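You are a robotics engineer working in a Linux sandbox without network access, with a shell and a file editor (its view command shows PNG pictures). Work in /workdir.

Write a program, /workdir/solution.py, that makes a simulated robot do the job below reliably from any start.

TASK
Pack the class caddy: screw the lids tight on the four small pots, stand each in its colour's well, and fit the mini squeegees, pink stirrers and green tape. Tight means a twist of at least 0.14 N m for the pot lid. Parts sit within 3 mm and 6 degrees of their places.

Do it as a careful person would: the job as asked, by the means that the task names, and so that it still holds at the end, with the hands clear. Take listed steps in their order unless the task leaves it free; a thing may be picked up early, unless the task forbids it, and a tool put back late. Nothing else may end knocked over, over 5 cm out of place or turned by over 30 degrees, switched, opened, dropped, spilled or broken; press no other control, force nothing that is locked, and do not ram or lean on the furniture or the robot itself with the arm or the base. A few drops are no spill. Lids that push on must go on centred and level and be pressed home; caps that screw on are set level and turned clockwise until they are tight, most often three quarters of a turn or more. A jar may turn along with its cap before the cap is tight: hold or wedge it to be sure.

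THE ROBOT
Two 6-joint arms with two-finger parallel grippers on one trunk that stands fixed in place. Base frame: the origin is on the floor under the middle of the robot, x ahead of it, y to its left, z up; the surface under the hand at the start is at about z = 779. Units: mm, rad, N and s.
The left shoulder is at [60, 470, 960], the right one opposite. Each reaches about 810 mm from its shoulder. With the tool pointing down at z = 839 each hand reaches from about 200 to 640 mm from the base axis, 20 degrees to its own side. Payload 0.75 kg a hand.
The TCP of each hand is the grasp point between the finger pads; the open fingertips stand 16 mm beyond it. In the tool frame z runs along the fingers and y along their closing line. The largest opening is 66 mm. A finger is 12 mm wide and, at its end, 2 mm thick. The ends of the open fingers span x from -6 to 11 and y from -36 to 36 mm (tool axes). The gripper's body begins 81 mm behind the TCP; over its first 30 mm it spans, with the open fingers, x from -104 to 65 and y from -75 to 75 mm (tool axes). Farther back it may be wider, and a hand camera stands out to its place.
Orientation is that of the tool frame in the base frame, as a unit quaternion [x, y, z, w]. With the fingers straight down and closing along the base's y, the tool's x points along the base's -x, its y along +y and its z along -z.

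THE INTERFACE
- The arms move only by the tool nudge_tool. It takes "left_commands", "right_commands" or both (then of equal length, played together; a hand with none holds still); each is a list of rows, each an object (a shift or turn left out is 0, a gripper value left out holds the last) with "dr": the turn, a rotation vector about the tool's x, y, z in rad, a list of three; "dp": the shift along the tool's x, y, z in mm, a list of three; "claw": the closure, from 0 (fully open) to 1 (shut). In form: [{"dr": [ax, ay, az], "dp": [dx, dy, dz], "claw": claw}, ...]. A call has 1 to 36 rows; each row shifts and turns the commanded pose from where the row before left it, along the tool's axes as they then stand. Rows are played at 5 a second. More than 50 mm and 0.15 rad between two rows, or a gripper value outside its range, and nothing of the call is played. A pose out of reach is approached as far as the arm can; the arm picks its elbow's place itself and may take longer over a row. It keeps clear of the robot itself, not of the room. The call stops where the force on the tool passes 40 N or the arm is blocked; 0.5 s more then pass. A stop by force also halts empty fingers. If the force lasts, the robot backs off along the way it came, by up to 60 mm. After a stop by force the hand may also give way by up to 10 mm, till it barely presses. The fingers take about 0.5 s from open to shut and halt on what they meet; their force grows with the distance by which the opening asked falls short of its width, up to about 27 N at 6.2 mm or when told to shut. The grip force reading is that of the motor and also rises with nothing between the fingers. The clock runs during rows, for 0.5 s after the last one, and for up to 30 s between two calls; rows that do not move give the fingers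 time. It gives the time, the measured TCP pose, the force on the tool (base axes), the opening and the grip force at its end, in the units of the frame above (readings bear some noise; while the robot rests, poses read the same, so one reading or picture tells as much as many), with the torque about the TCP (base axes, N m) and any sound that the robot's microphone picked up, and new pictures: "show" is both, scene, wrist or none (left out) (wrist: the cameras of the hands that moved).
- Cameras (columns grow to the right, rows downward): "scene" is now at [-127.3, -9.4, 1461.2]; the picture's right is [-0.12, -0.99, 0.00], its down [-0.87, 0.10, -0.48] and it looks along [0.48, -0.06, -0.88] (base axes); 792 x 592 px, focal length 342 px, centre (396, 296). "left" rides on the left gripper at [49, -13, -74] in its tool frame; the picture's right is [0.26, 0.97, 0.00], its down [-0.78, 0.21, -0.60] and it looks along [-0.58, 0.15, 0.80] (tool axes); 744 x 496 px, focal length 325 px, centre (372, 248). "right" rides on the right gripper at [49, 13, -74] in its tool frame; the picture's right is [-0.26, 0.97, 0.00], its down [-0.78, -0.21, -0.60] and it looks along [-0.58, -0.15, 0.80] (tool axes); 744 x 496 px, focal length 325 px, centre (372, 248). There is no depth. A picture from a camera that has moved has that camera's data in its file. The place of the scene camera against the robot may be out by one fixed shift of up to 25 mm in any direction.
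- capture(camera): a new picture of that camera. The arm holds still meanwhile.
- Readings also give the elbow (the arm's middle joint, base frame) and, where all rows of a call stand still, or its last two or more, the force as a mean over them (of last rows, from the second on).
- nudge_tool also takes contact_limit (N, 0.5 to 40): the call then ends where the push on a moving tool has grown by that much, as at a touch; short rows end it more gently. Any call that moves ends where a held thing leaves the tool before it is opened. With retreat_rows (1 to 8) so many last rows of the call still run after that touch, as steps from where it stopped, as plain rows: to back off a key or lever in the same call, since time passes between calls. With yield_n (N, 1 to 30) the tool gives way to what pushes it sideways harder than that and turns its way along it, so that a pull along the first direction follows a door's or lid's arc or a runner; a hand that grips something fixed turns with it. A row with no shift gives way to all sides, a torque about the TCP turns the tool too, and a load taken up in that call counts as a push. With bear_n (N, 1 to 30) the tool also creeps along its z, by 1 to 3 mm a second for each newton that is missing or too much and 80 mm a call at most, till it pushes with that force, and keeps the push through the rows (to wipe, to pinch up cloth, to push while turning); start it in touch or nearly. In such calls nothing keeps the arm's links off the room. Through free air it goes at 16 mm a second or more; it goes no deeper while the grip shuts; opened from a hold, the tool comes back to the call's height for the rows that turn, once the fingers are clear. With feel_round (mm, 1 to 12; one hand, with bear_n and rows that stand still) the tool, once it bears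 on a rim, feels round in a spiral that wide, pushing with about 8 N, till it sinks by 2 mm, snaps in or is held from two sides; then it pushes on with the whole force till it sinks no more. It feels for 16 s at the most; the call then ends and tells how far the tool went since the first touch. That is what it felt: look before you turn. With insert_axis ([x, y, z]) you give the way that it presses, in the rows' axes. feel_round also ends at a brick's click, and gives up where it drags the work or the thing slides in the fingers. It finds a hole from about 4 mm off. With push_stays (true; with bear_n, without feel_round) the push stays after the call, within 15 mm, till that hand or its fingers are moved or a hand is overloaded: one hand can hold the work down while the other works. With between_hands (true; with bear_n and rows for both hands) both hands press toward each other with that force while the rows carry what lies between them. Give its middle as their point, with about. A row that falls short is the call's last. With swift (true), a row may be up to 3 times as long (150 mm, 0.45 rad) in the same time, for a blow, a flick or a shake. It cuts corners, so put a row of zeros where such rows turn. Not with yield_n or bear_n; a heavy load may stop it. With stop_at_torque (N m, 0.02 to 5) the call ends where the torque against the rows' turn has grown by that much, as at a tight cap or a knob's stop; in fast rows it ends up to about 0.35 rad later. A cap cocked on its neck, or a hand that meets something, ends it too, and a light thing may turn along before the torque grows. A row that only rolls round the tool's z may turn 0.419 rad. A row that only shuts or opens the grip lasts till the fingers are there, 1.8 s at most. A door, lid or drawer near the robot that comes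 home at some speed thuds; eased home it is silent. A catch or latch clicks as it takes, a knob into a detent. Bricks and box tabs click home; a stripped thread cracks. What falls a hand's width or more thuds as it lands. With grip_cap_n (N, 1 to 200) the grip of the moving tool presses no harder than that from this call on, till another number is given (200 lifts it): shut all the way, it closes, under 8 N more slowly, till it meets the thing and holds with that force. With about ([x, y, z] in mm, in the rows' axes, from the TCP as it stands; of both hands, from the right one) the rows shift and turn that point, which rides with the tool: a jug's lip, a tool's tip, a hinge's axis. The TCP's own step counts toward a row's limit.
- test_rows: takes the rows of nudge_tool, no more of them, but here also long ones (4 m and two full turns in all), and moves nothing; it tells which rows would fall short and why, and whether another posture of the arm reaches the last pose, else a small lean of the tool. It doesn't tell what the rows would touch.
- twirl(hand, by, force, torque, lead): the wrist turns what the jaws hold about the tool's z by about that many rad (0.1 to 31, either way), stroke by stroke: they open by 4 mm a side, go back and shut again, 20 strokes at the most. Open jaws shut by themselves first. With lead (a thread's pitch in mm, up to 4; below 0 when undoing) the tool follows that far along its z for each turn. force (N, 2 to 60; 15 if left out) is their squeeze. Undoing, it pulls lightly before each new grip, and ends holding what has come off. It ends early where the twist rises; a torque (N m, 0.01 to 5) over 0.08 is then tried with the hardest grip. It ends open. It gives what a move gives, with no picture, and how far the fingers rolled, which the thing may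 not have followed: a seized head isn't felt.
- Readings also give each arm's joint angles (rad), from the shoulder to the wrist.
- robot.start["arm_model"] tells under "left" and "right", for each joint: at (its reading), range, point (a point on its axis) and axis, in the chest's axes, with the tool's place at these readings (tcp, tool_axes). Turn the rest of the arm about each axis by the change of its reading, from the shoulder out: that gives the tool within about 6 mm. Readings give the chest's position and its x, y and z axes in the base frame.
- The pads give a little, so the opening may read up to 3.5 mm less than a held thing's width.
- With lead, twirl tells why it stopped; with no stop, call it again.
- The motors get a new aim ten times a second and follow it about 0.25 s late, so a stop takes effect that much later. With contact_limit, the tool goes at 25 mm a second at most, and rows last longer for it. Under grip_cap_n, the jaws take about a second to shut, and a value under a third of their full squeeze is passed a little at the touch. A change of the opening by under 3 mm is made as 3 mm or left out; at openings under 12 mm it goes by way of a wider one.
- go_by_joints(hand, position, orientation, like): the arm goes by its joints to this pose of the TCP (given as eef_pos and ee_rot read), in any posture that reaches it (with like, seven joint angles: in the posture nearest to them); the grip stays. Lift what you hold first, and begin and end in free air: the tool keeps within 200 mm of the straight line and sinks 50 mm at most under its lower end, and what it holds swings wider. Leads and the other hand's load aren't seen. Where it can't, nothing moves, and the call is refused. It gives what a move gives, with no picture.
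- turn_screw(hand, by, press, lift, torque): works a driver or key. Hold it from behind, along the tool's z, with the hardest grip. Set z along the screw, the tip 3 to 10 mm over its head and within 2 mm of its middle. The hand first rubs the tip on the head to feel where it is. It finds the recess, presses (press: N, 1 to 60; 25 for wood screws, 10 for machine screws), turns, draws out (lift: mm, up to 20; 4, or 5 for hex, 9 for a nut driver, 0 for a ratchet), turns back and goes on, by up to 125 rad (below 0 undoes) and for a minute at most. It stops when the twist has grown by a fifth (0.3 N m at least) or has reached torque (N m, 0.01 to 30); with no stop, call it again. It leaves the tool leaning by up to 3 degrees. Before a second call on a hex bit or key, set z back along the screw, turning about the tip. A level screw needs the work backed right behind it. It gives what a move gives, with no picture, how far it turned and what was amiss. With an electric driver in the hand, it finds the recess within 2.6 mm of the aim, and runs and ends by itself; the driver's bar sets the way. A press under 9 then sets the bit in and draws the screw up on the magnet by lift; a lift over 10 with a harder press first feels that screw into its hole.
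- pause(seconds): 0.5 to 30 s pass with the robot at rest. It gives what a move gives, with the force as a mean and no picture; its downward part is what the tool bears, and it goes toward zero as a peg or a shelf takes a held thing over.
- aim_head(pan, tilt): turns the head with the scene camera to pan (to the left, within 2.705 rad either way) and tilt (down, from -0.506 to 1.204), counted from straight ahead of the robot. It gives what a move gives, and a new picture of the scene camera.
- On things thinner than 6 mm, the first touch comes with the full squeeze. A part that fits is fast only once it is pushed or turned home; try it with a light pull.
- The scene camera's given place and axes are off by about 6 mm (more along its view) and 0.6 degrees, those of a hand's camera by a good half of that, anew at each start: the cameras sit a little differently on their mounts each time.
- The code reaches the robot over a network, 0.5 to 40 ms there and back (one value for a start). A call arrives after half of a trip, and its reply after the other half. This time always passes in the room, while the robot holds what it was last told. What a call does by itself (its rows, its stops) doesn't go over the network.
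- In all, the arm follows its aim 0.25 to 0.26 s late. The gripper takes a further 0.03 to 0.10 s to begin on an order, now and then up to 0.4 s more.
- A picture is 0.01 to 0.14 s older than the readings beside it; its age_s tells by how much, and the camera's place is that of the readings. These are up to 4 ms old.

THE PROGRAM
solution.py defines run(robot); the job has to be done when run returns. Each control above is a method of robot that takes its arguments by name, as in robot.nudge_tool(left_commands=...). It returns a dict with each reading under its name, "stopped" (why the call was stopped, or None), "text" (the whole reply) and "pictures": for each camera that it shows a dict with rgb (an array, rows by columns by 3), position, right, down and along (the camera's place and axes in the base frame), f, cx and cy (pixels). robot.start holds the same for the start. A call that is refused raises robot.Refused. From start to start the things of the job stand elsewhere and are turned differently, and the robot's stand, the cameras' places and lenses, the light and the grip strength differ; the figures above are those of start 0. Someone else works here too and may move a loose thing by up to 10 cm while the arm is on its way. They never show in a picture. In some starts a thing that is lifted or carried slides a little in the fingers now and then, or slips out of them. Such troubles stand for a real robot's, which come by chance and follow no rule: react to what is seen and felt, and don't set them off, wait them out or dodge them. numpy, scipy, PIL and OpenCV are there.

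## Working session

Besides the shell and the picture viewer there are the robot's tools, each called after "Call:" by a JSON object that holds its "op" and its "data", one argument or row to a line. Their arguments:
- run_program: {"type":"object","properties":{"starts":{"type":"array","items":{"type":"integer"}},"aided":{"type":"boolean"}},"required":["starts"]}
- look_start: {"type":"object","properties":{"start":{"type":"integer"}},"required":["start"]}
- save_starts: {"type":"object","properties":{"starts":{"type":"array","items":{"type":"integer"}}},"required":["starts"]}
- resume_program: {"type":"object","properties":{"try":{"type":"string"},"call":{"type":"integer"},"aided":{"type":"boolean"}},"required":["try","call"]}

Start 0 reads:
time: 0.0
left_eef_pos: [326.9, 134.0, 1046.6]
left_ee_rot: [0.001, 1.0, 0.006, -0.006]
left_force: [0.2, 0.7, -0.7]
left_ft_torque: [0.03, 0.0, -0.02]
left_width: 66.0
left_grip_force: 0.1
left_joint angles: [0.899, 0.253, 0.0, 1.283, 0.002, 1.625, 0.895]
left_elbow: [143.0, 365.9, 1236.1]
right_eef_pos: [322.7, -140.8, 1017.5]
right_ee_rot: [-0.001, 1.0, -0.005, -0.006]
right_force: [-0.1, 0.5, 0.2]
right_ft_torque: [-0.01, 0.0, -0.03]
right_width: 66.0
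right_grip_force: 0.1
right_joint angles: [0.895, 0.225, 0.0, 1.419, 0.003, 1.513, 0.892]
right_elbow: [138.1, -372.1, 1238.9]
chest position: [-0.1, 0.1, 960.0]
chest axes: [[1.0, 0.0, 0.0], [0.0, 1.0, 0.0], [0.0, 0.0, 1.0]]
head pan, tilt: [-0.117, 1.068]
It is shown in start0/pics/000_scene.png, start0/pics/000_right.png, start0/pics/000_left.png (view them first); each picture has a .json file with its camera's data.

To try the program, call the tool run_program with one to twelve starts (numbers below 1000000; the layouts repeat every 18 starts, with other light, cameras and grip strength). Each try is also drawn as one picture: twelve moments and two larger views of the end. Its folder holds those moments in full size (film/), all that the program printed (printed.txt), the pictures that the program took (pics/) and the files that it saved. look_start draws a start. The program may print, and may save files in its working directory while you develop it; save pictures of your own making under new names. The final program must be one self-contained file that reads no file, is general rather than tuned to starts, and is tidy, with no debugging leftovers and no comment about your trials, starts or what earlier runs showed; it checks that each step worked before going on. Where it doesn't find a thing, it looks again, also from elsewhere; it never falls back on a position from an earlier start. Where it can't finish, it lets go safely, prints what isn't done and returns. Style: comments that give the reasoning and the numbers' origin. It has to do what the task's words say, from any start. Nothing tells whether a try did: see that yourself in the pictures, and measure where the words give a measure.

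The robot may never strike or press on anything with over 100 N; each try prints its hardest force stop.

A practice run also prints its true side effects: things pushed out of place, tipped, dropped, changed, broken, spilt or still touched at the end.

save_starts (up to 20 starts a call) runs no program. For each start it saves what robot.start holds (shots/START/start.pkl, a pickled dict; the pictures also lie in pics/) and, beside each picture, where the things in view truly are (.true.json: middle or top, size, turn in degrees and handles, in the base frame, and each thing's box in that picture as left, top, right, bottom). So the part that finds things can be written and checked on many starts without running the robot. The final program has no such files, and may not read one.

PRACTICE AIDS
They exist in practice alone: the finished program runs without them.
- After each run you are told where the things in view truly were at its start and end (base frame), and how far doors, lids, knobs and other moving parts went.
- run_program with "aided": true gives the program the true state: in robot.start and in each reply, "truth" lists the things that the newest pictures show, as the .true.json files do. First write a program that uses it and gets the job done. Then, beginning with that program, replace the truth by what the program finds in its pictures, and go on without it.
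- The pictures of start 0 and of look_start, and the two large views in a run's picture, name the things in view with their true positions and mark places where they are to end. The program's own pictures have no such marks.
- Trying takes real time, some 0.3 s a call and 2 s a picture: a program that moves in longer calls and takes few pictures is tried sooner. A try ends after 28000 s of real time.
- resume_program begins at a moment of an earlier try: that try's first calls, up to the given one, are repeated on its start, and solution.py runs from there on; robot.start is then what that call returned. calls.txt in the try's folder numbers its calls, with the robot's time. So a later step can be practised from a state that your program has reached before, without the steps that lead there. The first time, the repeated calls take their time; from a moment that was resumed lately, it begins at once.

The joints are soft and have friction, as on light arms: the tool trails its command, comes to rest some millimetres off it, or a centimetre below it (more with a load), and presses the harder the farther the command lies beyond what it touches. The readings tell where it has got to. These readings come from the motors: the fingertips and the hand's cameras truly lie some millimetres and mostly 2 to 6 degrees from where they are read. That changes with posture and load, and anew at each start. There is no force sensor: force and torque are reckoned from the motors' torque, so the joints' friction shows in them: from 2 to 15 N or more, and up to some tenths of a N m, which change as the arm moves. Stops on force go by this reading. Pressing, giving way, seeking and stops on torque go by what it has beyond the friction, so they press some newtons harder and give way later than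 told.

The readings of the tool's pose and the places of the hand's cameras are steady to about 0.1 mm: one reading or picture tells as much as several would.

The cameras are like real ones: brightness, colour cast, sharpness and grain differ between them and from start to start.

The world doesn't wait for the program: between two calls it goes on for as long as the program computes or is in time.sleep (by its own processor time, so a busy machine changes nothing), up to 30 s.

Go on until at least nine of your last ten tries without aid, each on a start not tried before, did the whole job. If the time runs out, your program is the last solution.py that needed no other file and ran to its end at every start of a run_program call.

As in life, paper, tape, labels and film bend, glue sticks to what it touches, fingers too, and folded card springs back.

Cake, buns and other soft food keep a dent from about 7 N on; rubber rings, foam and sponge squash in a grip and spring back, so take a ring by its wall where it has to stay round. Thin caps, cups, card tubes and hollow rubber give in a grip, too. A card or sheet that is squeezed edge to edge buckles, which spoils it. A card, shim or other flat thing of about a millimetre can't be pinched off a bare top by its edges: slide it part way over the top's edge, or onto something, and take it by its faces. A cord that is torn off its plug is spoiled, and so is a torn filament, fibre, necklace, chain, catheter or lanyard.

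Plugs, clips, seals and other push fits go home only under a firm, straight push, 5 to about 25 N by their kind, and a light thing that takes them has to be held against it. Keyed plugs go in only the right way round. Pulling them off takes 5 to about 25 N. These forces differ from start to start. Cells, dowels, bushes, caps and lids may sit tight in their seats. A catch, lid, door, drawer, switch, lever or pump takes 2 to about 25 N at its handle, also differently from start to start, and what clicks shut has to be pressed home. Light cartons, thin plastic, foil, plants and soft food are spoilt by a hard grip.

```bash
cd /workdir && ls -laR . | head -50 && cat start0/pics/*.json && nproc && free -g && python3 -c "import cv2, scipy, numpy; print(cv2.__version__, scipy.__version__, numpy.__version__)"
```

```text
.:
total 16
drwxr-xr-x  4 agent agent 4096 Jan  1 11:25 .
drwxr-xr-x 22 root  root  4096 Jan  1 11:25 ..
drwxr-xr-x  2 agent agent 4096 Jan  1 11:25 pics
drwxr-xr-x  3 agent agent 4096 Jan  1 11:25 start0

./pics:
total 8
drwxr-xr-x 2 agent agent 4096 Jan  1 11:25 .
drwxr-xr-x 4 agent agent 4096 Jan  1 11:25 ..

./start0:
total 12
drwxr-xr-x 3 agent agent 4096 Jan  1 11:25 .
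drwxr-xr-x 4 agent agent 4096 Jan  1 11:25 ..
drwxr-xr-x 2 agent agent 4096 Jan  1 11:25 pics

./start0/pics:
total 1600
drwxr-xr-x 2 agent agent   4096 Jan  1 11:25 .
drwxr-xr-x 3 agent agent   4096 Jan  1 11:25 ..
-rw-r--r-- 1 agent agent    196 Jan  1  1970 000_left.json
-rw-r--r-- 1 agent agent 534739 Jan  1  1970 000_left.png
-rw-r--r-- 1 agent agent    199 Jan  1  1970 000_right.json
-rw-r--r-- 1 agent agent 456816 Jan  1  1970 000_right.png
-rw-r--r-- 1 agent agent    195 Jan  1  1970 000_scene.json
-rw-r--r-- 1 agent agent 618813 Jan  1  1970 000_scene.png
{"position": [277.6, 120.9, 1121.1], "right": [-0.2542, 0.9671, 0.0158], "down": [0.7837, 0.1963, 0.5894], "along": [0.5668, 0.1622, -0.8077], "f": 325.3, "cx": 372.0, "cy": 248.0, "age_s": 0.032}{"position": [274.8, -127.7, 1091.1], "right": [0.2529, 0.9674, -0.0125], "down": [0.7839, -0.1973, 0.5888], "along": [0.5671, -0.1587, -0.8082], "f": 325.3, "cx": 372.0, "cy": 248.0, "age_s": 0.016}{"position": [-127.3, -9.4, 1461.2], "right": [-0.117, -0.9931, 0.0], "down": [-0.8699, 0.1025, -0.4825], "along": [0.4792, -0.0565, -0.8759], "f": 342.4, "cx": 396.0, "cy": 296.0, "age_s": 0.05}2
               total        used        free      shared  buff/cache   available
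Mem:               3           0           3           0           0           3
Swap:              0           0           0
4.12.0 1.16.1 2.3.5
```

View /workdir/start0/pics/000_scene.png

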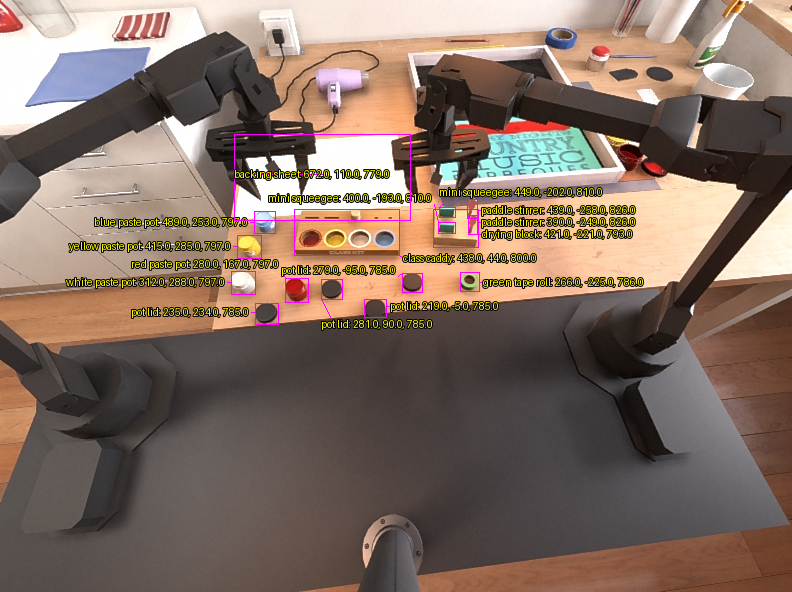

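View /workdir/start0/pics/000_left.png

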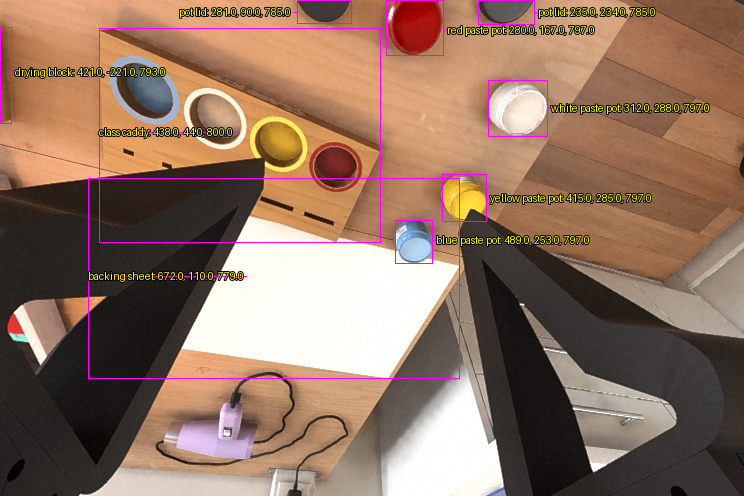

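View /workdir/start0/pics/000_right.png

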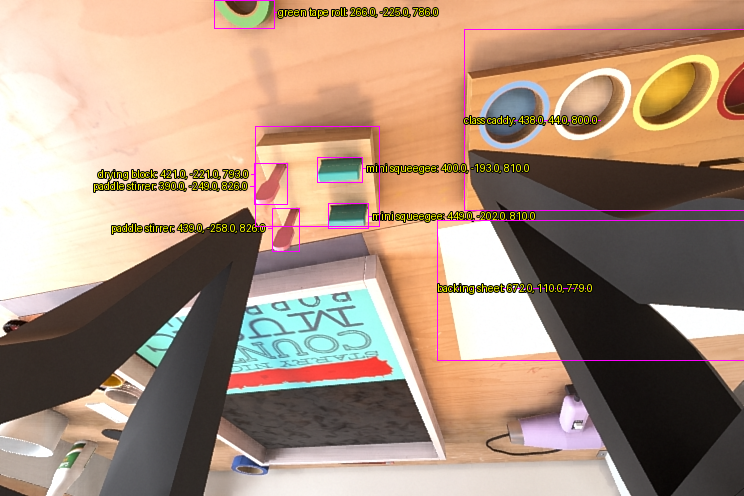

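Call:
{"op": "save_starts", "data": {
  "starts": [0,1,2,3,4,5,6,7,8,9,10,11,12,13,14,15,16,17]
}}

```text
shots/0: start.pkl, pics/000_scene.true.json, pics/000_right.true.json, pics/000_left.true.json
shots/1: start.pkl, pics/000_scene.true.json, pics/000_right.true.json, pics/000_left.true.json
shots/2: start.pkl, pics/000_scene.true.json, pics/000_right.true.json, pics/000_left.true.json
shots/3: start.pkl, pics/000_scene.true.json, pics/000_right.true.json, pics/000_left.true.json
shots/4: start.pkl, pics/000_scene.true.json, pics/000_right.true.json, pics/000_left.true.json
shots/5: start.pkl, pics/000_scene.true.json, pics/000_right.true.json, pics/000_left.true.json
shots/6: start.pkl, pics/000_scene.true.json, pics/000_right.true.json, pics/000_left.true.json
shots/7: start.pkl, pics/000_scene.true.json, pics/000_right.true.json, pics/000_left.true.json
shots/8: start.pkl, pics/000_scene.true.json, pics/000_right.true.json, pics/000_left.true.json
shots/9: start.pkl, pics/000_scene.true.json, pics/000_right.true.json, pics/000_left.true.json
shots/10: start.pkl, pics/000_scene.true.json, pics/000_right.true.json, pics/000_left.true.json
shots/11: start.pkl, pics/000_scene.true.json, pics/000_right.true.json, pics/000_left.true.json
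shots/12: start.pkl, pics/000_scene.true.json, pics/000_right.true.json, pics/000_left.true.json
shots/13: start.pkl, pics/000_scene.true.json, pics/000_right.true.json, pics/000_left.true.json
shots/14: start.pkl, pics/000_scene.true.json, pics/000_right.true.json, pics/000_left.true.json
shots/15: start.pkl, pics/000_scene.true.json, pics/000_right.true.json, pics/000_left.true.json
shots/16: start.pkl, pics/000_scene.true.json, pics/000_right.true.json, pics/000_left.true.json
shots/17: start.pkl, pics/000_scene.true.json, pics/000_right.true.json, pics/000_left.true.json
```

Call:
{"op": "look_start", "data": {
  "start": 1
}}

```text
time: 0.0
left_eef_pos: [287.1, 20.8, 1059.5]
left_ee_rot: [0.002, 1.0, 0.007, -0.004]
left_force: [-0.9, 2.0, -2.2]
left_ft_torque: [-0.03, -0.05, -0.04]
left_width: 66.1
left_grip_force: 0.0
left_joint angles: [1.101, 0.606, 0.0, 0.674, 0.002, 1.88, 1.098]
left_elbow: [159.2, 274.1, 1173.2]
right_eef_pos: [350.5, -341.7, 1111.8]
right_ee_rot: [0.001, 1.0, -0.003, -0.005]
right_force: [-0.9, -0.7, -0.2]
right_ft_torque: [-0.01, 0.03, 0.0]
right_width: 66.1
right_grip_force: 0.1
right_joint angles: [0.415, -0.119, 0.0, 1.532, 0.0, 1.74, 0.415]
right_elbow: [81.9, -460.0, 1265.0]
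chest position: [0.0, 0.1, 960.0]
chest axes: [[1.0, 0.0, 0.0], [0.0, 1.0, 0.0], [0.0, 0.0, 1.0]]
head pan, tilt: [-0.113, 1.093]
pictures: runs/002_start1/pics/000_scene.png, runs/002_start1/pics/000_right.png, runs/002_start1/pics/000_left.png
```

```bash
cd /workdir && cat shots/0/pics/000_scene.true.json; echo; cat shots/0/pics/000_left.true.json | head -c 1500; echo; python3 -c "
import pickle
s=pickle.load(open('shots/0/start.pkl','rb'))
for k,v in s.items():
    if k=='pictures':
        for c,p in v.items(): print(c,{a:(b if a!='rgb' else b.shape) for a,b in p.items()})
    else: print(k,repr(v))
"; ls -R runs | head
```

```text
{"time_s": 0.0, "things": [{"name": "class caddy", "centre": [438.0, 44.0, 800.0], "size": [250.0, 125.0, 42.0], "yaw": -97.0, "tilt": 0, "foot_top_z": [779.0, 821.0], "box": [294, 209, 399, 255]}, {"name": "red paste pot", "centre": [280.0, 167.0, 797.0], "size": [44.0, 44.0, 36.0], "yaw": 171.0, "tilt": 0, "foot_top_z": [779.0, 815.0], "box": [285, 278, 308, 302]}, {"name": "yellow paste pot", "centre": [415.0, 285.0, 797.0], "size": [44.0, 44.0, 36.0], "yaw": -96.0, "tilt": 0, "foot_top_z": [779.0, 815.0], "box": [237, 235, 261, 258]}, {"name": "white paste pot", "centre": [312.0, 288.0, 797.0], "size": [44.0, 44.0, 36.0], "yaw": -155.0, "tilt": 0, "foot_top_z": [779.0, 815.0], "box": [231, 271, 255, 294]}, {"name": "blue paste pot", "centre": [489.0, 253.0, 797.0], "size": [44.0, 44.0, 36.0], "yaw": -1.0, "tilt": 0, "foot_top_z": [779.0, 815.0], "box": [254, 211, 275, 233]}, {"name": "mini squeegee", "centre": [400.0, -193.0, 810.0], "size": [36.0, 9.0, 52.0], "yaw": -100.0, "tilt": 0, "foot_top_z": [784.0, 836.0], "box": [438, 222, 455, 233]}, {"name": "paddle stirrer", "centre": [390.0, -249.0, 826.0], "size": [16.0, 4.0, 85.0], "yaw":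 -100.0, "tilt": 0, "foot_top_z": [784.0, 869.0], "box": [468, 215, 477, 234]}, {"name": "mini squeegee", "centre": [449.0, -202.0, 810.0], "size": [36.0, 9.0, 52.0], "yaw": -100.0, "tilt": 0, "foot_top_z": [784.0, 836.0], "box": [439, 207, 455, 217]}, {"name": "paddle stirrer", "centre": [439.0, -258.0, 826.0], "size": [16.0, 4.0, 85.0], "yaw": -100.0, "tilt": 0, "foot_top_z": [784.0, 869.0], "box": [467, 199, 477, 218]}, {"name": "green tape roll", "centre": [266.0, -225.0, 786.0], "size": [41.0, 41.0, 15.0], "yaw": -122.0, "tilt": 0, "foot_top_z": [779.0, 794.0], "box": [460, 272, 479, 291]}, {"name": "pot lid", "centre": [281.0, 90.0, 785.0], "size": [46.0, 46.0, 12.0], "yaw": -164.0, "tilt": 0, "foot_top_z": [779.0, 791.0], "box": [321, 279, 342, 299]}, {"name": "pot lid", "centre": [219.0, -5.0, 785.0], "size": [46.0, 46.0, 12.0], "yaw": -126.0, "tilt": 0, "foot_top_z": [779.0, 791.0], "box": [364, 299, 386, 317]}, {"name": "pot lid", "centre": [235.0, 234.0, 785.0], "size": [46.0, 46.0, 12.0], "yaw": 173.0, "tilt": 0, "foot_top_z": [779.0, 791.0], "box": [255, 303, 278, 324]}, {"name": "pot lid", "centre": [279.0, -95.0, 785.0], "size": [46.0, 46.0, 12.0], "yaw": -61.0, "tilt": 0, "foot_top_z": [779.0, 791.0], "box": [402, 273, 422, 292]}, {"name": "drying block", "centre": [421.0, -221.0, 793.0], "size": [104.0, 90.0, 29.0], "yaw": -100.0, "tilt": 0, "foot_top_z": [779.0, 808.0], "box": [433, 209, 478, 247]}, {"name": "backing sheet", "centre": [672.0, 110.0, 779.0], "corners": [[822.0, -120.0, 779.0], [822.0, 340.0, 779.0], [522.0, 340.0, 779.0], [522.0, -120.0, 779.0]], "top_z": 779.0, "own_corners": [[522.0, 340.0, 779.0], [522.0, -120.0, 779.0], [822.0, -120.0, 779.0], [822.0, 340.0, 779.0]], "lies_open": 1.0, "box": [234, 134, 410, 220]}]}
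{"time_s": 0.0, "things": [{"name": "class caddy", "centre": [438.0, 44.0, 800.0], "size": [250.0, 125.0, 42.0], "yaw": -97.0, "tilt": 0, "foot_top_z": [779.0, 821.0], "box": [99, 28, 380, 242]}, {"name": "red paste pot", "centre": [280.0, 167.0, 797.0], "size": [44.0, 44.0, 36.0], "yaw": 171.0, "tilt": 0, "foot_top_z": [779.0, 815.0], "box": [386, 0, 443, 55]}, {"name": "yellow paste pot", "centre": [415.0, 285.0, 797.0], "size": [44.0, 44.0, 36.0], "yaw": -96.0, "tilt": 0, "foot_top_z": [779.0, 815.0], "box": [442, 174, 486, 221]}, {"name": "white paste pot", "centre": [312.0, 288.0, 797.0], "size": [44.0, 44.0, 36.0], "yaw": -155.0, "tilt": 0, "foot_top_z": [779.0, 815.0], "box": [488, 80, 547, 136]}, {"name": "blue paste pot", "centre": [489.0, 253.0, 797.0], "size": [44.0, 44.0, 36.0], "yaw": -1.0, "tilt": 0, "foot_top_z": [779.0, 815.0], "box": [395, 220, 432, 263]}, {"name": "mini squeegee", "centre": [400.0, -193.0, 810.0], "size": [36.0, 9.0, 52.0], "yaw": -100.0, "tilt": 0, "foot_top_z": [784.0, 836.0]}, {"name": "paddle stirrer", "centre": [390.0, -249.0, 826.0], "size": [16.0, 4.0, 85.0], "yaw": -100.0, "tilt": 0, "foot_top_z": [784.0, 869.0]}, {"name": "mini squeegee", "centre": [449.0, -202.0, 810.0], "size": [36.0, 9.0, 52.0], "yaw": -100.0, "tilt": 0, "foot_top_z": [784.0, 836.0]}, {"name": "paddle stirrer", "centre": [439.0, -258.0, 826.0], "size": [16.0, 4.0, 85.0], "yaw": -100.0, "tilt": 0, "foot_top_z": [784.0, 869.0]}, {"name": "green tape roll", "centre"
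stopped None
text 'time: 0.0\nleft_eef_pos: [326.9, 134.0, 1046.6]\nleft_ee_rot: [0.001, 1.0, 0.006, -0.006]\nleft_force: [0.2, 0.7, -0.7]\nleft_ft_torque: [0.03, 0.0, -0.02]\nleft_width: 66.0\nleft_grip_force: 0.1\nleft_joint angles: [0.899, 0.253, 0.0, 1.283, 0.002, 1.625, 0.895]\nleft_elbow: [143.0, 365.9, 1236.1]\nright_eef_pos: [322.7, -140.8, 1017.5]\nright_ee_rot: [-0.001, 1.0, -0.005, -0.006]\nright_force: [-0.1, 0.5, 0.2]\nright_ft_torque: [-0.01, 0.0, -0.03]\nright_width: 66.0\nright_grip_force: 0.1\nright_joint angles: [0.895, 0.225, 0.0, 1.419, 0.003, 1.513, 0.892]\nright_elbow: [138.1, -372.1, 1238.9]\nchest position: [-0.1, 0.1, 960.0]\nchest axes: [[1.0, 0.0, 0.0], [0.0, 1.0, 0.0], [0.0, 0.0, 1.0]]\nhead pan, tilt: [-0.117, 1.068]'
time 0.0
left_eef_pos [326.9, 134.0, 1046.6]
left_ee_rot [0.001, 1.0, 0.006, -0.006]
left_force [0.2, 0.7, -0.7]
left_ft_torque [0.03, 0.0, -0.02]
left_width 66.0
left_grip_force 0.1
left_joint angles [0.899, 0.253, 0.0, 1.283, 0.002, 1.625, 0.895]
left_elbow [143.0, 365.9, 1236.1]
right_eef_pos [322.7, -140.8, 1017.5]
right_ee_rot [-0.001, 1.0, -0.005, -0.006]
right_force [-0.1, 0.5, 0.2]
right_ft_torque [-0.01, 0.0, -0.03]
right_width 66.0
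right_grip_force 0.1
right_joint angles [0.895, 0.225, 0.0, 1.419, 0.003, 1.513, 0.892]
right_elbow [138.1, -372.1, 1238.9]
chest position [-0.1, 0.1, 960.0]
chest axes [[1.0, 0.0, 0.0], [0.0, 1.0, 0.0], [0.0, 0.0, 1.0]]
head pan, tilt [-0.117, 1.068]
scene {'position': array([-127.3,   -9.4, 1461.2]), 'right': array([-0.117 , -0.9931,  0.    ]), 'down': array([-0.8699,  0.1025, -0.4825]), 'along': array([ 0.4792, -0.0565, -0.8759]), 'f': 342.4, 'cx': 396.0, 'cy': 296.0, 'age_s': 0.05, 'rgb': (592, 792, 3)}
right {'position': array([ 274.8, -127.7, 1091.1]), 'right': array([ 0.2529,  0.9674, -0.0125]), 'down': array([ 0.7839, -0.1973,  0.5888]), 'along': array([ 0.5671, -0.1587, -0.8082]), 'f': 325.3, 'cx': 372.0, 'cy': 248.0, 'age_s': 0.016, 'rgb': (496, 744, 3)}
left {'position': array([ 277.6,  120.9, 1121.1]), 'right': array([-0.2542,  0.9671,  0.0158]), 'down': array([0.7837, 0.1963, 0.5894]), 'along': array([ 0.5668,  0.1622, -0.8077]), 'f': 325.3, 'cx': 372.0, 'cy': 248.0, 'age_s': 0.032, 'rgb': (496, 744, 3)}
arm_model {'left': {'at': [0.89884, 0.25272, 0.0, 1.28212, 0.00227, 1.62403, 0.8957], 'range': [[-3.05433, 3.05433], [-1.81514, 1.22173], [0.0, 0.0], [0.03491, 3.10669], [-3.05433, 3.05433], [-1.8326, 2.19911], [-3.05433, 3.05433]], 'point': [[60.0, 470.0, -48.1], [60.0, 470.0, 0.0], [60.0, 470.0, 0.0], [142.6, 366.2, 275.6], [267.0, 209.7, 282.7], [329.3, 131.5, 286.3], [327.9, 132.8, 181.6]], 'axis': [[0.0, 0.0, -1.0], [0.7826, 0.6226, 0.0], [0.0, 0.0, 0.0], [0.7826, 0.6226, 0.0], [-0.6222, 0.7821, -0.0359], [0.7826, 0.6225, -0.0022], [0.0126, -0.0123, 0.9998]], 'slides': [False, False, False, False, False, False, False], 'tcp': [326.8, 134.0, 86.6], 'tool_axes': [[-0.9999, 0.0023, 0.0118], [0.0024, 0.9999, 0.0122], [-0.0118, 0.0123, -0.9999]]}, 'right': {'at':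 [0.8957, 0.2255, 0.0, 1.41825, 0.00314, 1.51355, 0.89239], 'range': [[-3.05433, 3.05433], [-1.81514, 1.22173], [0.0, 0.0], [0.03491, 3.10669], [-3.05433, 3.05433], [-1.8326, 2.19911], [-3.05433, 3.05433]], 'point': [[60.0, -470.0, -48.0], [60.0, -470.0, 0.0], [60.0, -470.0, 0.0], [138.2, -372.3, 279.1], [262.9, -216.6, 264.5], [325.2, -138.8, 257.2], [323.9, -139.9, 152.5]], 'axis': [[0.0, 0.0, 1.0], [-0.7806, 0.625, 0.0], [0.0, 0.0, 0.0], [-0.7806, 0.625, 0.0], [0.6234, 0.7785, -0.0729], [-0.7805, 0.6252, 0.003], [-0.0122, -0.0104, -0.9999]], 'slides': [False, False, False, False, False, False, False], 'tcp': [322.8, -140.8, 57.5], 'tool_axes': [[-0.9999, -0.0022, 0.0114], [-0.0023, 0.9999, -0.0103], [-0.0114, -0.0104, -0.9999]]}}
runs:
002_start1

runs/002_start1:
pics

runs/002_start1/pics:
000_left.json
000_left.png
000_right.json
```

View /workdir/runs/002_start1/pics/000_scene.png

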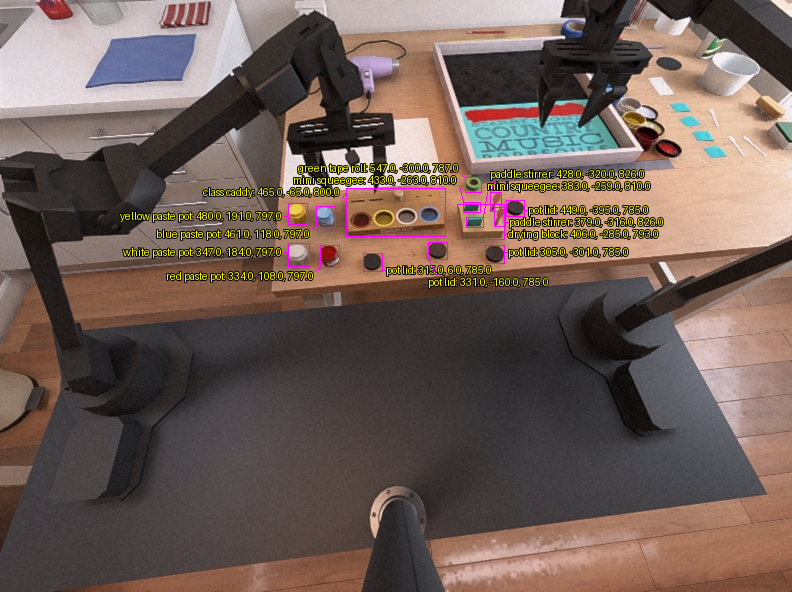

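```bash
cd /workdir && cat > /tmp/ov.py <<'E'
import json,pickle,numpy as np,cv2
for s in range(18):
    t=json.load(open(f'shots/{s}/pics/000_scene.true.json'))['things']
    st=pickle.load(open(f'shots/{s}/start.pkl','rb'))
    print('== ',s,st['left_eef_pos'],st['right_eef_pos'],st['head pan, tilt'],st['pictures']['scene']['position'],st['pictures']['scene']['f'],st['pictures']['left']['f'],st['pictures']['right']['f'])
    print('   '+' | '.join(f"{x['name'].replace(' paste pot','').replace('mini ','').replace('paddle ','').replace('pot ','')} {x['centre'][0]:.0f},{x['centre'][1]:.0f},{x['centre'][2]:.0f}"+(f" y{x['yaw']:.0f}" if x['name'] in('class caddy','drying block') else '') for x in t))
    print('   sizes',{x['name']:x.get('size') for x in t}.values())
ims=[]
for s in range(18):
    st=pickle.load(open(f'shots/{s}/start.pkl','rb'))
    im=st['pictures']['scene']['rgb'][120:360,180:620]
    ims.append(im)
M=np.vstack([np.hstack(ims[i*3:i*3+3]) for i in range(6)])
cv2.imwrite('/tmp/ov.png',M[...,::-1])
E
python3 /tmp/ov.py
```

```text
==  0 [326.9, 134.0, 1046.6] [322.7, -140.8, 1017.5] [-0.117, 1.068] [-127.3   -9.4 1461.2] 342.4 325.3 325.3
   class caddy 438,44,800 y-97 | red 280,167,797 | yellow 415,285,797 | white 312,288,797 | blue 489,253,797 | squeegee 400,-193,810 | stirrer 390,-249,826 | squeegee 449,-202,810 | stirrer 439,-258,826 | green tape roll 266,-225,786 | lid 281,90,785 | lid 219,-5,785 | lid 235,234,785 | lid 279,-95,785 | drying block 421,-221,793 y-100 | backing sheet 672,110,779
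   sizes dict_values([[250.0, 125.0, 42.0], [44.0, 44.0, 36.0], [44.0, 44.0, 36.0], [44.0, 44.0, 36.0], [44.0, 44.0, 36.0], [36.0, 9.0, 52.0], [16.0, 4.0, 85.0], [41.0, 41.0, 15.0], [46.0, 46.0, 12.0], [104.0, 90.0, 29.0], None])
==  1 [287.1, 20.8, 1059.5] [350.5, -341.7, 1111.8] [-0.113, 1.093] [-129.6   -8.8 1459.3] 320.9 325.3 325.3
   class caddy 465,-65,800 y-90 | red 334,108,797 | yellow 480,191,797 | white 347,184,797 | blue 461,118,797 | squeegee 383,-259,810 | stirrer 379,-316,826 | squeegee 433,-263,810 | stirrer 428,-320,826 | green tape roll 547,-300,787 | lid 315,6,785 | lid 331,-160,785 | lid 305,-301,785 | lid 449,-395,785 | drying block 406,-285,793 y-94
   sizes dict_values([[250.0, 125.0, 42.0], [44.0, 44.0, 36.0], [44.0, 44.0, 36.0], [44.0, 44.0, 36.0], [44.0, 44.0, 36.0], [36.0, 9.0, 52.0], [16.0, 4.0, 85.0], [41.0, 41.0, 15.0], [46.0, 46.0, 12.0], [104.0, 90.0, 29.0]])
==  2 [342.1, 83.3, 993.5] [375.4, -181.8, 994.7] [-0.052, 0.949] [-116.4   -4.7 1471.4] 327.2 325.3 325.3
   class caddy 540,20,800 y-85 | red 421,46,797 | yellow 583,302,797 | white 436,270,797 | blue 546,225,797 | squeegee 485,-153,810 | stirrer 485,-210,826 | squeegee 535,-153,810 | stirrer 535,-210,826 | green tape roll 462,-286,786 | lid 323,81,785 | lid 407,192,785 | lid 369,-44,785 | lid 367,-207,785 | drying block 510,-177,793 y-90
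   sizes dict_values([[250.0, 125.0, 42.0], [44.0, 44.0, 36.0], [44.0, 44.0, 36.0], [44.0, 44.0, 36.0], [44.0, 44.0, 36.0], [36.0, 9.0, 52.0], [16.0, 4.0, 85.0], [41.0, 41.0, 15.0], [46.0, 46.0, 12.0], [104.0, 90.0, 29.0]])
==  3 [351.0, 26.7, 992.9] [343.0, -353.2, 1067.4] [-0.279, 0.728] [-104.3  -29.5 1493.3] 378.9 325.3 325.3
   class caddy 516,-109,800 y-92 | red 375,94,797 | yellow 576,150,797 | white 456,140,797 | blue 574,75,797 | squeegee 490,-292,810 | stirrer 497,-349,826 | squeegee 540,-286,810 | stirrer 547,-343,826 | green tape roll 387,-446,786 | lid 371,-26,785 | lid 383,-99,785 | lid 372,-173,785 | lid 369,-287,785 | drying block 518,-313,793 y-83
   sizes dict_values([[250.0, 125.0, 42.0], [44.0, 44.0, 36.0], [44.0, 44.0, 36.0], [44.0, 44.0, 36.0], [44.0, 44.0, 36.0], [36.0, 9.0, 52.0], [16.0, 4.0, 85.0], [41.0, 41.0, 15.0], [46.0, 46.0, 12.0], [104.0, 90.0, 29.0]])
==  4 [348.0, 55.2, 1023.8] [387.4, -243.3, 1030.3] [-0.056, 1.004] [-121.2   -4.8 1466.5] 310.2 325.3 325.3
   class caddy 533,-71,800 y-100 | red 384,-208,797 | yellow 564,141,797 | white 394,190,797 | blue 388,106,797 | squeegee 490,-262,810 | stirrer 487,-319,826 | squeegee 540,-265,810 | stirrer 537,-322,826 | green tape roll 416,-302,786 | lid 392,11,785 | lid 337,-108,785 | lid 406,-105,785 | lid 402,-438,785 | drying block 514,-288,793 y-94
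   sizes dict_values([[250.0, 125.0, 42.0], [44.0, 44.0, 36.0], [44.0, 44.0, 36.0], [44.0, 44.0, 36.0], [44.0, 44.0, 36.0], [36.0, 9.0, 52.0], [16.0, 4.0, 85.0], [41.0, 41.0, 15.0], [46.0, 46.0, 12.0], [104.0, 90.0, 29.0]])
==  5 [326.0, 136.3, 1015.9] [323.8, -138.7, 1038.2] [-0.103, 1.121] [-132.4   -7.7 1457. ] 314.8 325.3 325.3
   class caddy 426,33,800 y-86 | red 250,214,797 | yellow 443,212,797 | white 444,290,797 | blue 362,224,797 | squeegee 409,-151,810 | stirrer 413,-208,826 | squeegee 459,-148,810 | stirrer 463,-205,826 | green tape roll 313,-201,786 | lid 275,127,785 | lid 247,50,785 | lid 305,-28,785 | lid 266,-123,785 | drying block 436,-174,793 y-86 | backing sheet 672,110,779
   sizes dict_values([[250.0, 125.0, 42.0], [44.0, 44.0, 36.0], [44.0, 44.0, 36.0], [44.0, 44.0, 36.0], [44.0, 44.0, 36.0], [36.0, 9.0, 52.0], [16.0, 4.0, 85.0], [41.0, 41.0, 15.0], [46.0, 46.0, 12.0], [104.0, 90.0, 29.0], None])
==  6 [332.5, 117.3, 994.3] [310.9, -168.9, 1085.9] [0.185, 0.969] [-119.5   16.4 1469.5] 411.8 325.3 325.3
   class caddy 543,43,800 y-86 | red 343,225,797 | yellow 585,254,797 | white 408,135,797 | blue 432,244,797 | squeegee 480,-143,810 | stirrer 492,-199,826 | squeegee 529,-134,810 | stirrer 541,-189,826 | green tape roll 414,-107,786 | lid 339,-87,785 | lid 412,60,785 | lid 415,-40,785 | lid 396,-222,785 | drying block 510,-162,793 y-79
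   sizes dict_values([[250.0, 125.0, 42.0], [44.0, 44.0, 36.0], [44.0, 44.0, 36.0], [44.0, 44.0, 36.0], [44.0, 44.0, 36.0], [36.0, 9.0, 52.0], [16.0, 4.0, 85.0], [41.0, 41.0, 15.0], [46.0, 46.0, 12.0], [104.0, 90.0, 29.0]])
==  7 [347.2, 59.6, 993.2] [281.7, -214.0, 1121.3] [-0.014, 0.88] [-1.1070e+02 -1.3000e+00  1.4778e+03] 297.2 325.3 325.3
   class caddy 546,-30,800 y-86 | red 425,93,797 | yellow 357,167,797 | white 424,202,797 | blue 527,167,797 | squeegee 494,-213,810 | stirrer 503,-270,826 | squeegee 544,-205,810 | stirrer 553,-262,826 | green tape roll 321,-270,786 | lid 391,-10,785 | lid 398,-97,785 | lid 422,-187,785 | lid 473,-443,785 | drying block 523,-233,793 y-81
   sizes dict_values([[250.0, 125.0, 42.0], [44.0, 44.0, 36.0], [44.0, 44.0, 36.0], [44.0, 44.0, 36.0], [44.0, 44.0, 36.0], [36.0, 9.0, 52.0], [16.0, 4.0, 85.0], [41.0, 41.0, 15.0], [46.0, 46.0, 12.0], [104.0, 90.0, 29.0]])
==  8 [349.3, 44.5, 993.0] [341.9, -240.7, 1088.4] [-0.023, 0.986] [-119.4   -2.  1468. ] 345.3 325.3 325.3
   class caddy 588,-19,800 y-84 | red 408,183,797 | yellow 636,166,797 | white 486,184,797 | blue 414,87,797 | squeegee 515,-245,810 | stirrer 526,-301,826 | squeegee 564,-235,810 | stirrer 575,-291,826 | green tape roll 654,-254,787 | lid 562,230,785 | lid 435,9,785 | lid 491,-376,785 | lid 437,-136,785 | drying block 544,-264,793 y-79
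   sizes dict_values([[250.0, 125.0, 42.0], [44.0, 44.0, 36.0], [44.0, 44.0, 36.0], [44.0, 44.0, 36.0], [44.0, 44.0, 36.0], [36.0, 9.0, 52.0], [16.0, 4.0, 85.0], [41.0, 41.0, 15.0], [46.0, 46.0, 12.0], [104.0, 90.0, 29.0]])
==  9 [346.8, 57.6, 993.0] [343.8, -237.0, 1075.3] [-0.014, 0.942] [-1.157e+02 -1.300e+00  1.472e+03] 360.2 325.3 325.3
   class caddy 548,31,800 y-91 | red 403,175,797 | yellow 503,228,797 | white 418,253,797 | blue 601,219,797 | squeegee 550,-148,810 | stirrer 540,-204,826 | squeegee 599,-156,810 | stirrer 589,-212,826 | green tape roll 493,-371,786 | lid 413,87,785 | lid 432,-14,785 | lid 568,-365,785 | lid 440,-159,785 | drying block 570,-175,793 y-100
   sizes dict_values([[250.0, 125.0, 42.0], [44.0, 44.0, 36.0], [44.0, 44.0, 36.0], [44.0, 44.0, 36.0], [44.0, 44.0, 36.0], [36.0, 9.0, 52.0], [16.0, 4.0, 85.0], [41.0, 41.0, 15.0], [46.0, 46.0, 12.0], [104.0, 90.0, 29.0]])
==  10 [264.3, 116.5, 1086.2] [323.9, -140.3, 1045.4] [0.22, 0.82] [-108.7   21.9 1483.6] 380.8 325.3 325.3
   class caddy 530,41,800 y-89 | red 581,291,797 | yellow 428,220,797 | white 362,304,797 | blue 355,211,797 | squeegee 512,-176,810 | stirrer 500,-231,826 | squeegee 561,-187,810 | stirrer 548,-242,826 | green tape roll 410,117,786 | lid 337,76,785 | lid 494,288,785 | lid 393,-21,785 | lid 381,-188,785 | drying block 531,-205,793 y-103
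   sizes dict_values([[250.0, 125.0, 42.0], [44.0, 44.0, 36.0], [44.0, 44.0, 36.0], [44.0, 44.0, 36.0], [44.0, 44.0, 36.0], [36.0, 9.0, 52.0], [16.0, 4.0, 85.0], [41.0, 41.0, 15.0], [46.0, 46.0, 12.0], [104.0, 90.0, 29.0]])
==  11 [344.2, 74.9, 993.8] [333.6, -252.0, 1093.1] [-0.152, 0.778] [-104.6  -15.7 1488. ] 357.4 325.3 325.3
   class caddy 508,-56,800 y-89 | red 387,106,797 | yellow 334,179,797 | white 574,158,797 | blue 501,131,797 | squeegee 475,-245,810 | stirrer 478,-302,826 | squeegee 525,-242,810 | stirrer 528,-299,826 | green tape roll 407,-264,786 | lid 435,200,785 | lid 403,7,785 | lid 388,-93,785 | lid 448,-401,785 | drying block 501,-267,793 y-87
   sizes dict_values([[250.0, 125.0, 42.0], [44.0, 44.0, 36.0], [44.0, 44.0, 36.0], [44.0, 44.0, 36.0], [44.0, 44.0, 36.0], [36.0, 9.0, 52.0], [16.0, 4.0, 85.0], [41.0, 41.0, 15.0], [46.0, 46.0, 12.0], [104.0, 90.0, 29.0]])
==  12 [352.5, 3.1, 992.7] [412.3, -384.1, 1020.5] [-0.344, 0.976] [-123.7  -29.8 1469. ] 411.7 325.3 325.3
   class caddy 489,-127,800 y-83 | red 366,144,797 | yellow 538,63,797 | white 303,53,797 | blue 392,60,797 | squeegee 462,-330,810 | stirrer 464,-387,826 | squeegee 512,-328,810 | stirrer 514,-385,826 | green tape roll 352,-407,786 | lid 362,-85,785 | lid 289,-73,785 | lid 359,-169,785 | lid 319,-285,785 | drying block 488,-353,793 y-88 | backing sheet 722,-40,779
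   sizes dict_values([[250.0, 125.0, 42.0], [44.0, 44.0, 36.0], [44.0, 44.0, 36.0], [44.0, 44.0, 36.0], [44.0, 44.0, 36.0], [36.0, 9.0, 52.0], [16.0, 4.0, 85.0], [41.0, 41.0, 15.0], [46.0, 46.0, 12.0], [104.0, 90.0, 29.0], None])
==  13 [346.3, 66.5, 1032.1] [365.0, -308.9, 1072.7] [-0.264, 0.913] [-116.5  -24.4 1474.7] 336.2 325.3 325.3
   class caddy 483,-39,800 y-92 | red 312,125,797 | yellow 465,185,797 | white 385,154,797 | blue 345,33,797 | squeegee 447,-223,810 | stirrer 434,-278,826 | squeegee 496,-235,810 | stirrer 482,-290,826 | green tape roll 466,-411,786 | lid 532,172,785 | lid 348,-339,785 | lid 327,-90,785 | lid 331,-265,785 | drying block 466,-252,793 y-104
   sizes dict_values([[250.0, 125.0, 42.0], [44.0, 44.0, 36.0], [44.0, 44.0, 36.0], [44.0, 44.0, 36.0], [44.0, 44.0, 36.0], [36.0, 9.0, 52.0], [16.0, 4.0, 85.0], [41.0, 41.0, 15.0], [46.0, 46.0, 12.0], [104.0, 90.0, 29.0]])
==  14 [347.6, 57.0, 993.3] [386.0, -323.4, 1037.2] [-0.04, 0.75] [-101.7   -4.1 1490.8] 403.9 325.3 325.3
   class caddy 470,-17,800 y-96 | red 425,160,797 | yellow 570,244,797 | white 410,246,797 | blue 565,166,797 | squeegee 509,-194,810 | stirrer 503,-250,826 | squeegee 559,-199,810 | stirrer 553,-256,826 | green tape roll 459,-348,786 | lid 328,78,785 | lid 348,169,785 | lid 402,-198,785 | lid 346,-4,785 | drying block 532,-220,793 y-96
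   sizes dict_values([[250.0, 125.0, 42.0], [44.0, 44.0, 36.0], [44.0, 44.0, 36.0], [44.0, 44.0, 36.0], [44.0, 44.0, 36.0], [36.0, 9.0, 52.0], [16.0, 4.0, 85.0], [41.0, 41.0, 15.0], [46.0, 46.0, 12.0], [104.0, 90.0, 29.0]])
==  15 [344.4, 74.4, 1040.2] [369.7, -285.5, 1018.7] [0.133, 0.89] [-112.3   12.6 1476.9] 364.7 325.3 325.3
   class caddy 526,-11,800 y-91 | red 454,163,797 | yellow 474,242,797 | white 365,197,797 | blue 580,168,797 | squeegee 470,-199,810 | stirrer 466,-256,826 | squeegee 520,-203,810 | stirrer 516,-260,826 | green tape roll 379,-246,786 | lid 354,8,785 | lid 380,-169,785 | lid 362,-84,785 | lid 427,-336,785 | drying block 493,-225,793 y-94
   sizes dict_values([[250.0, 125.0, 42.0], [44.0, 44.0, 36.0], [44.0, 44.0, 36.0], [44.0, 44.0, 36.0], [44.0, 44.0, 36.0], [36.0, 9.0, 52.0], [16.0, 4.0, 85.0], [41.0, 41.0, 15.0], [46.0, 46.0, 12.0], [104.0, 90.0, 29.0]])
==  16 [322.7, 143.9, 1026.8] [269.5, -103.7, 1074.0] [-0.012, 1.08] [-1.2810e+02 -1.0000e+00  1.4601e+03] 347.6 325.3 325.3
   class caddy 476,79,800 y-83 | red 370,267,797 | yellow 482,339,797 | white 301,188,797 | blue 498,262,797 | squeegee 422,-102,810 | stirrer 425,-159,826 | squeegee 472,-99,810 | stirrer 475,-155,826 | green tape roll 458,-229,786 | lid 345,340,785 | lid 303,43,785 | lid 350,-88,785 | lid 332,-169,785 | drying block 448,-124,793 y-86
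   sizes dict_values([[250.0, 125.0, 42.0], [44.0, 44.0, 36.0], [44.0, 44.0, 36.0], [44.0, 44.0, 36.0], [44.0, 44.0, 36.0], [36.0, 9.0, 52.0], [16.0, 4.0, 85.0], [41.0, 41.0, 15.0], [46.0, 46.0, 12.0], [104.0, 90.0, 29.0]])
==  17 [326.9, 133.4, 994.5] [322.5, -142.0, 1045.9] [-0.045, 0.77] [-102.9   -4.8 1488.9] 327.7 325.3 325.3
   class caddy 520,21,800 y-92 | red 427,199,797 | yellow 411,269,797 | white 558,289,797 | blue 591,192,797 | squeegee 471,-199,810 | stirrer 473,-256,826 | squeegee 521,-197,810 | stirrer 523,-254,826 | green tape roll 358,-304,786 | lid 338,171,785 | lid 322,278,785 | lid 363,-48,785 | lid 379,71,785 | drying block 497,-222,793 y-88
   sizes dict_values([[250.0, 125.0, 42.0], [44.0, 44.0, 36.0], [44.0, 44.0, 36.0], [44.0, 44.0, 36.0], [44.0, 44.0, 36.0], [36.0, 9.0, 52.0], [16.0, 4.0, 85.0], [41.0, 41.0, 15.0], [46.0, 46.0, 12.0], [104.0, 90.0, 29.0]])
```

View /tmp/ov.png

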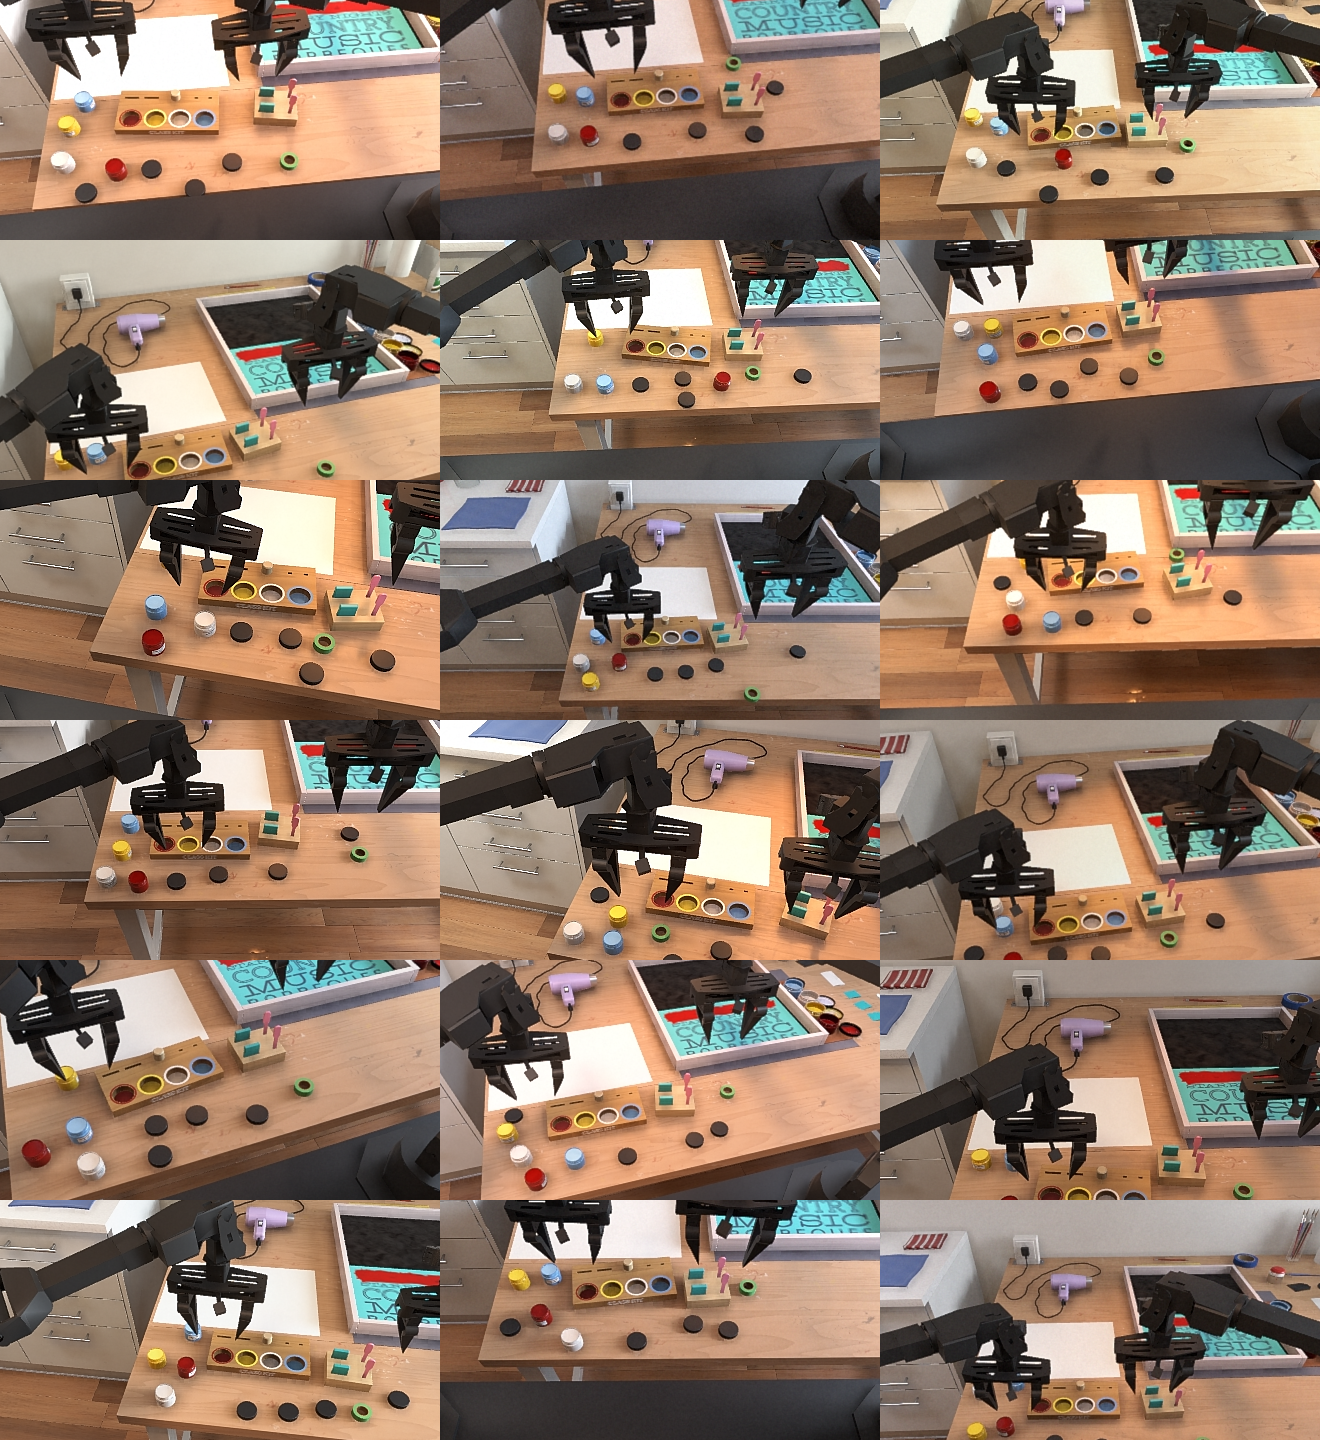

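```bash
mkdir -p /workdir/dev && cd /workdir && cat > dev/base.py <<'E'
import numpy as np, pickle, time
from scipy.spatial.transform import Rotation as Rot
np.set_printoptions(precision=2, suppress=True, linewidth=200)
DOWN=np.array([[-1.,0,0],[0,1,0],[0,0,-1]])
def Rz(a): return Rot.from_rotvec([0,0,a]).as_matrix()
def Ry(a): return Rot.from_rotvec([0,a,0]).as_matrix()
def Rx(a): return Rot.from_rotvec([a,0,0]).as_matrix()
def pose(r,h): return np.array(r[h+'_eef_pos'],float), Rot.from_quat(r[h+'_ee_rot']).as_matrix()
def rows_to(p0,R0,p1,R1,step=30,rstep=0.14,claw=None,n=None):
    rv=Rot.from_matrix(R0.T@R1).as_rotvec()
    if n is None: n=max(1,int(np.ceil(max(np.linalg.norm(p1-p0)/step,np.linalg.norm(rv)/rstep))))
    rows=[];R=R0
    for i in range(n):
        row={'dp':list(map(float,R.T@(p1-p0)/n)),'dr':list(map(float,rv/n))}
        if claw is not None: row['claw']=claw
        rows.append(row);R=R@Rot.from_rotvec(rv/n).as_matrix()
    return rows
def show(r,h,tag=''):
    p,R=pose(r,h)
    print(tag,h,'t',r['time'],'p',p,'rv',np.degrees(Rot.from_matrix(R@DOWN.T).as_rotvec()),'F',r[h+'_force'],'T',r[h+'_ft_torque'],'w',r[h+'_width'],r[h+'_grip_force'],'q',r[h+'_joint angles'],'stop',r['stopped'])
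E
cat dev/base.py > solution.py; cat >> solution.py <<'E'
def run(robot):
    r=robot.start; log=[r]
    print([k for k in r])
    for h in ('left','right'): show(r,h,'start')
    for i in range(3):
        r=robot.nudge_tool(left_commands=[{}]); show(r,'left','zero')
    print(r['text'])
    for d in ([0,0,20],[0,0,20],[0,0,-20],[0,0,-20],[20,0,0],[-20,0,0],[2,0,0],[2,0,0],[2,0,0],[-2,0,0],[-2,0,0],[-2,0,0],[0,2,0],[0,2,0],[0,2,0],[0,-2,0],[0,-2,0],[0,-2,0],[0,0,2],[0,0,2],[0,0,2],[0,0,-2],[0,0,-2],[0,0,-2]):
        r=robot.nudge_tool(left_commands=[{'dp':d}]); show(r,'left',str(d))
    r=robot.pause(seconds=2); show(r,'left','pause')
    def go(h,p,R,**k):
        nonlocal r
        p0,R0=pose(r,h)
        r=robot.nudge_tool(**{h+'_commands':rows_to(p0,R0,np.array(p,float),R,**k)},show='both'); show(r,h,'go '+str(p)); log.append(r)
    go('right',[330,-300,1000],DOWN)
    go('left',[440,44,920],DOWN)
    go('left',[470,100,880],DOWN)
    go('left',[470,0,880],DOWN)
    go('left',[420,44,1000],DOWN@Ry(0.6))
    go('left',[280,167,860],DOWN)
    go('left',[281,90,840],DOWN)
    go('left',[300,250,1000],DOWN)
    go('right',[420,-221,930],DOWN)
    go('right',[400,-221,930],Rz(1.3)@DOWN)
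    go('right',[266,-225,930],DOWN)
    go('right',[266,-225,830],DOWN)
    pickle.dump(log,open('log.pkl','wb'))
E
```

```text
(no output)
```

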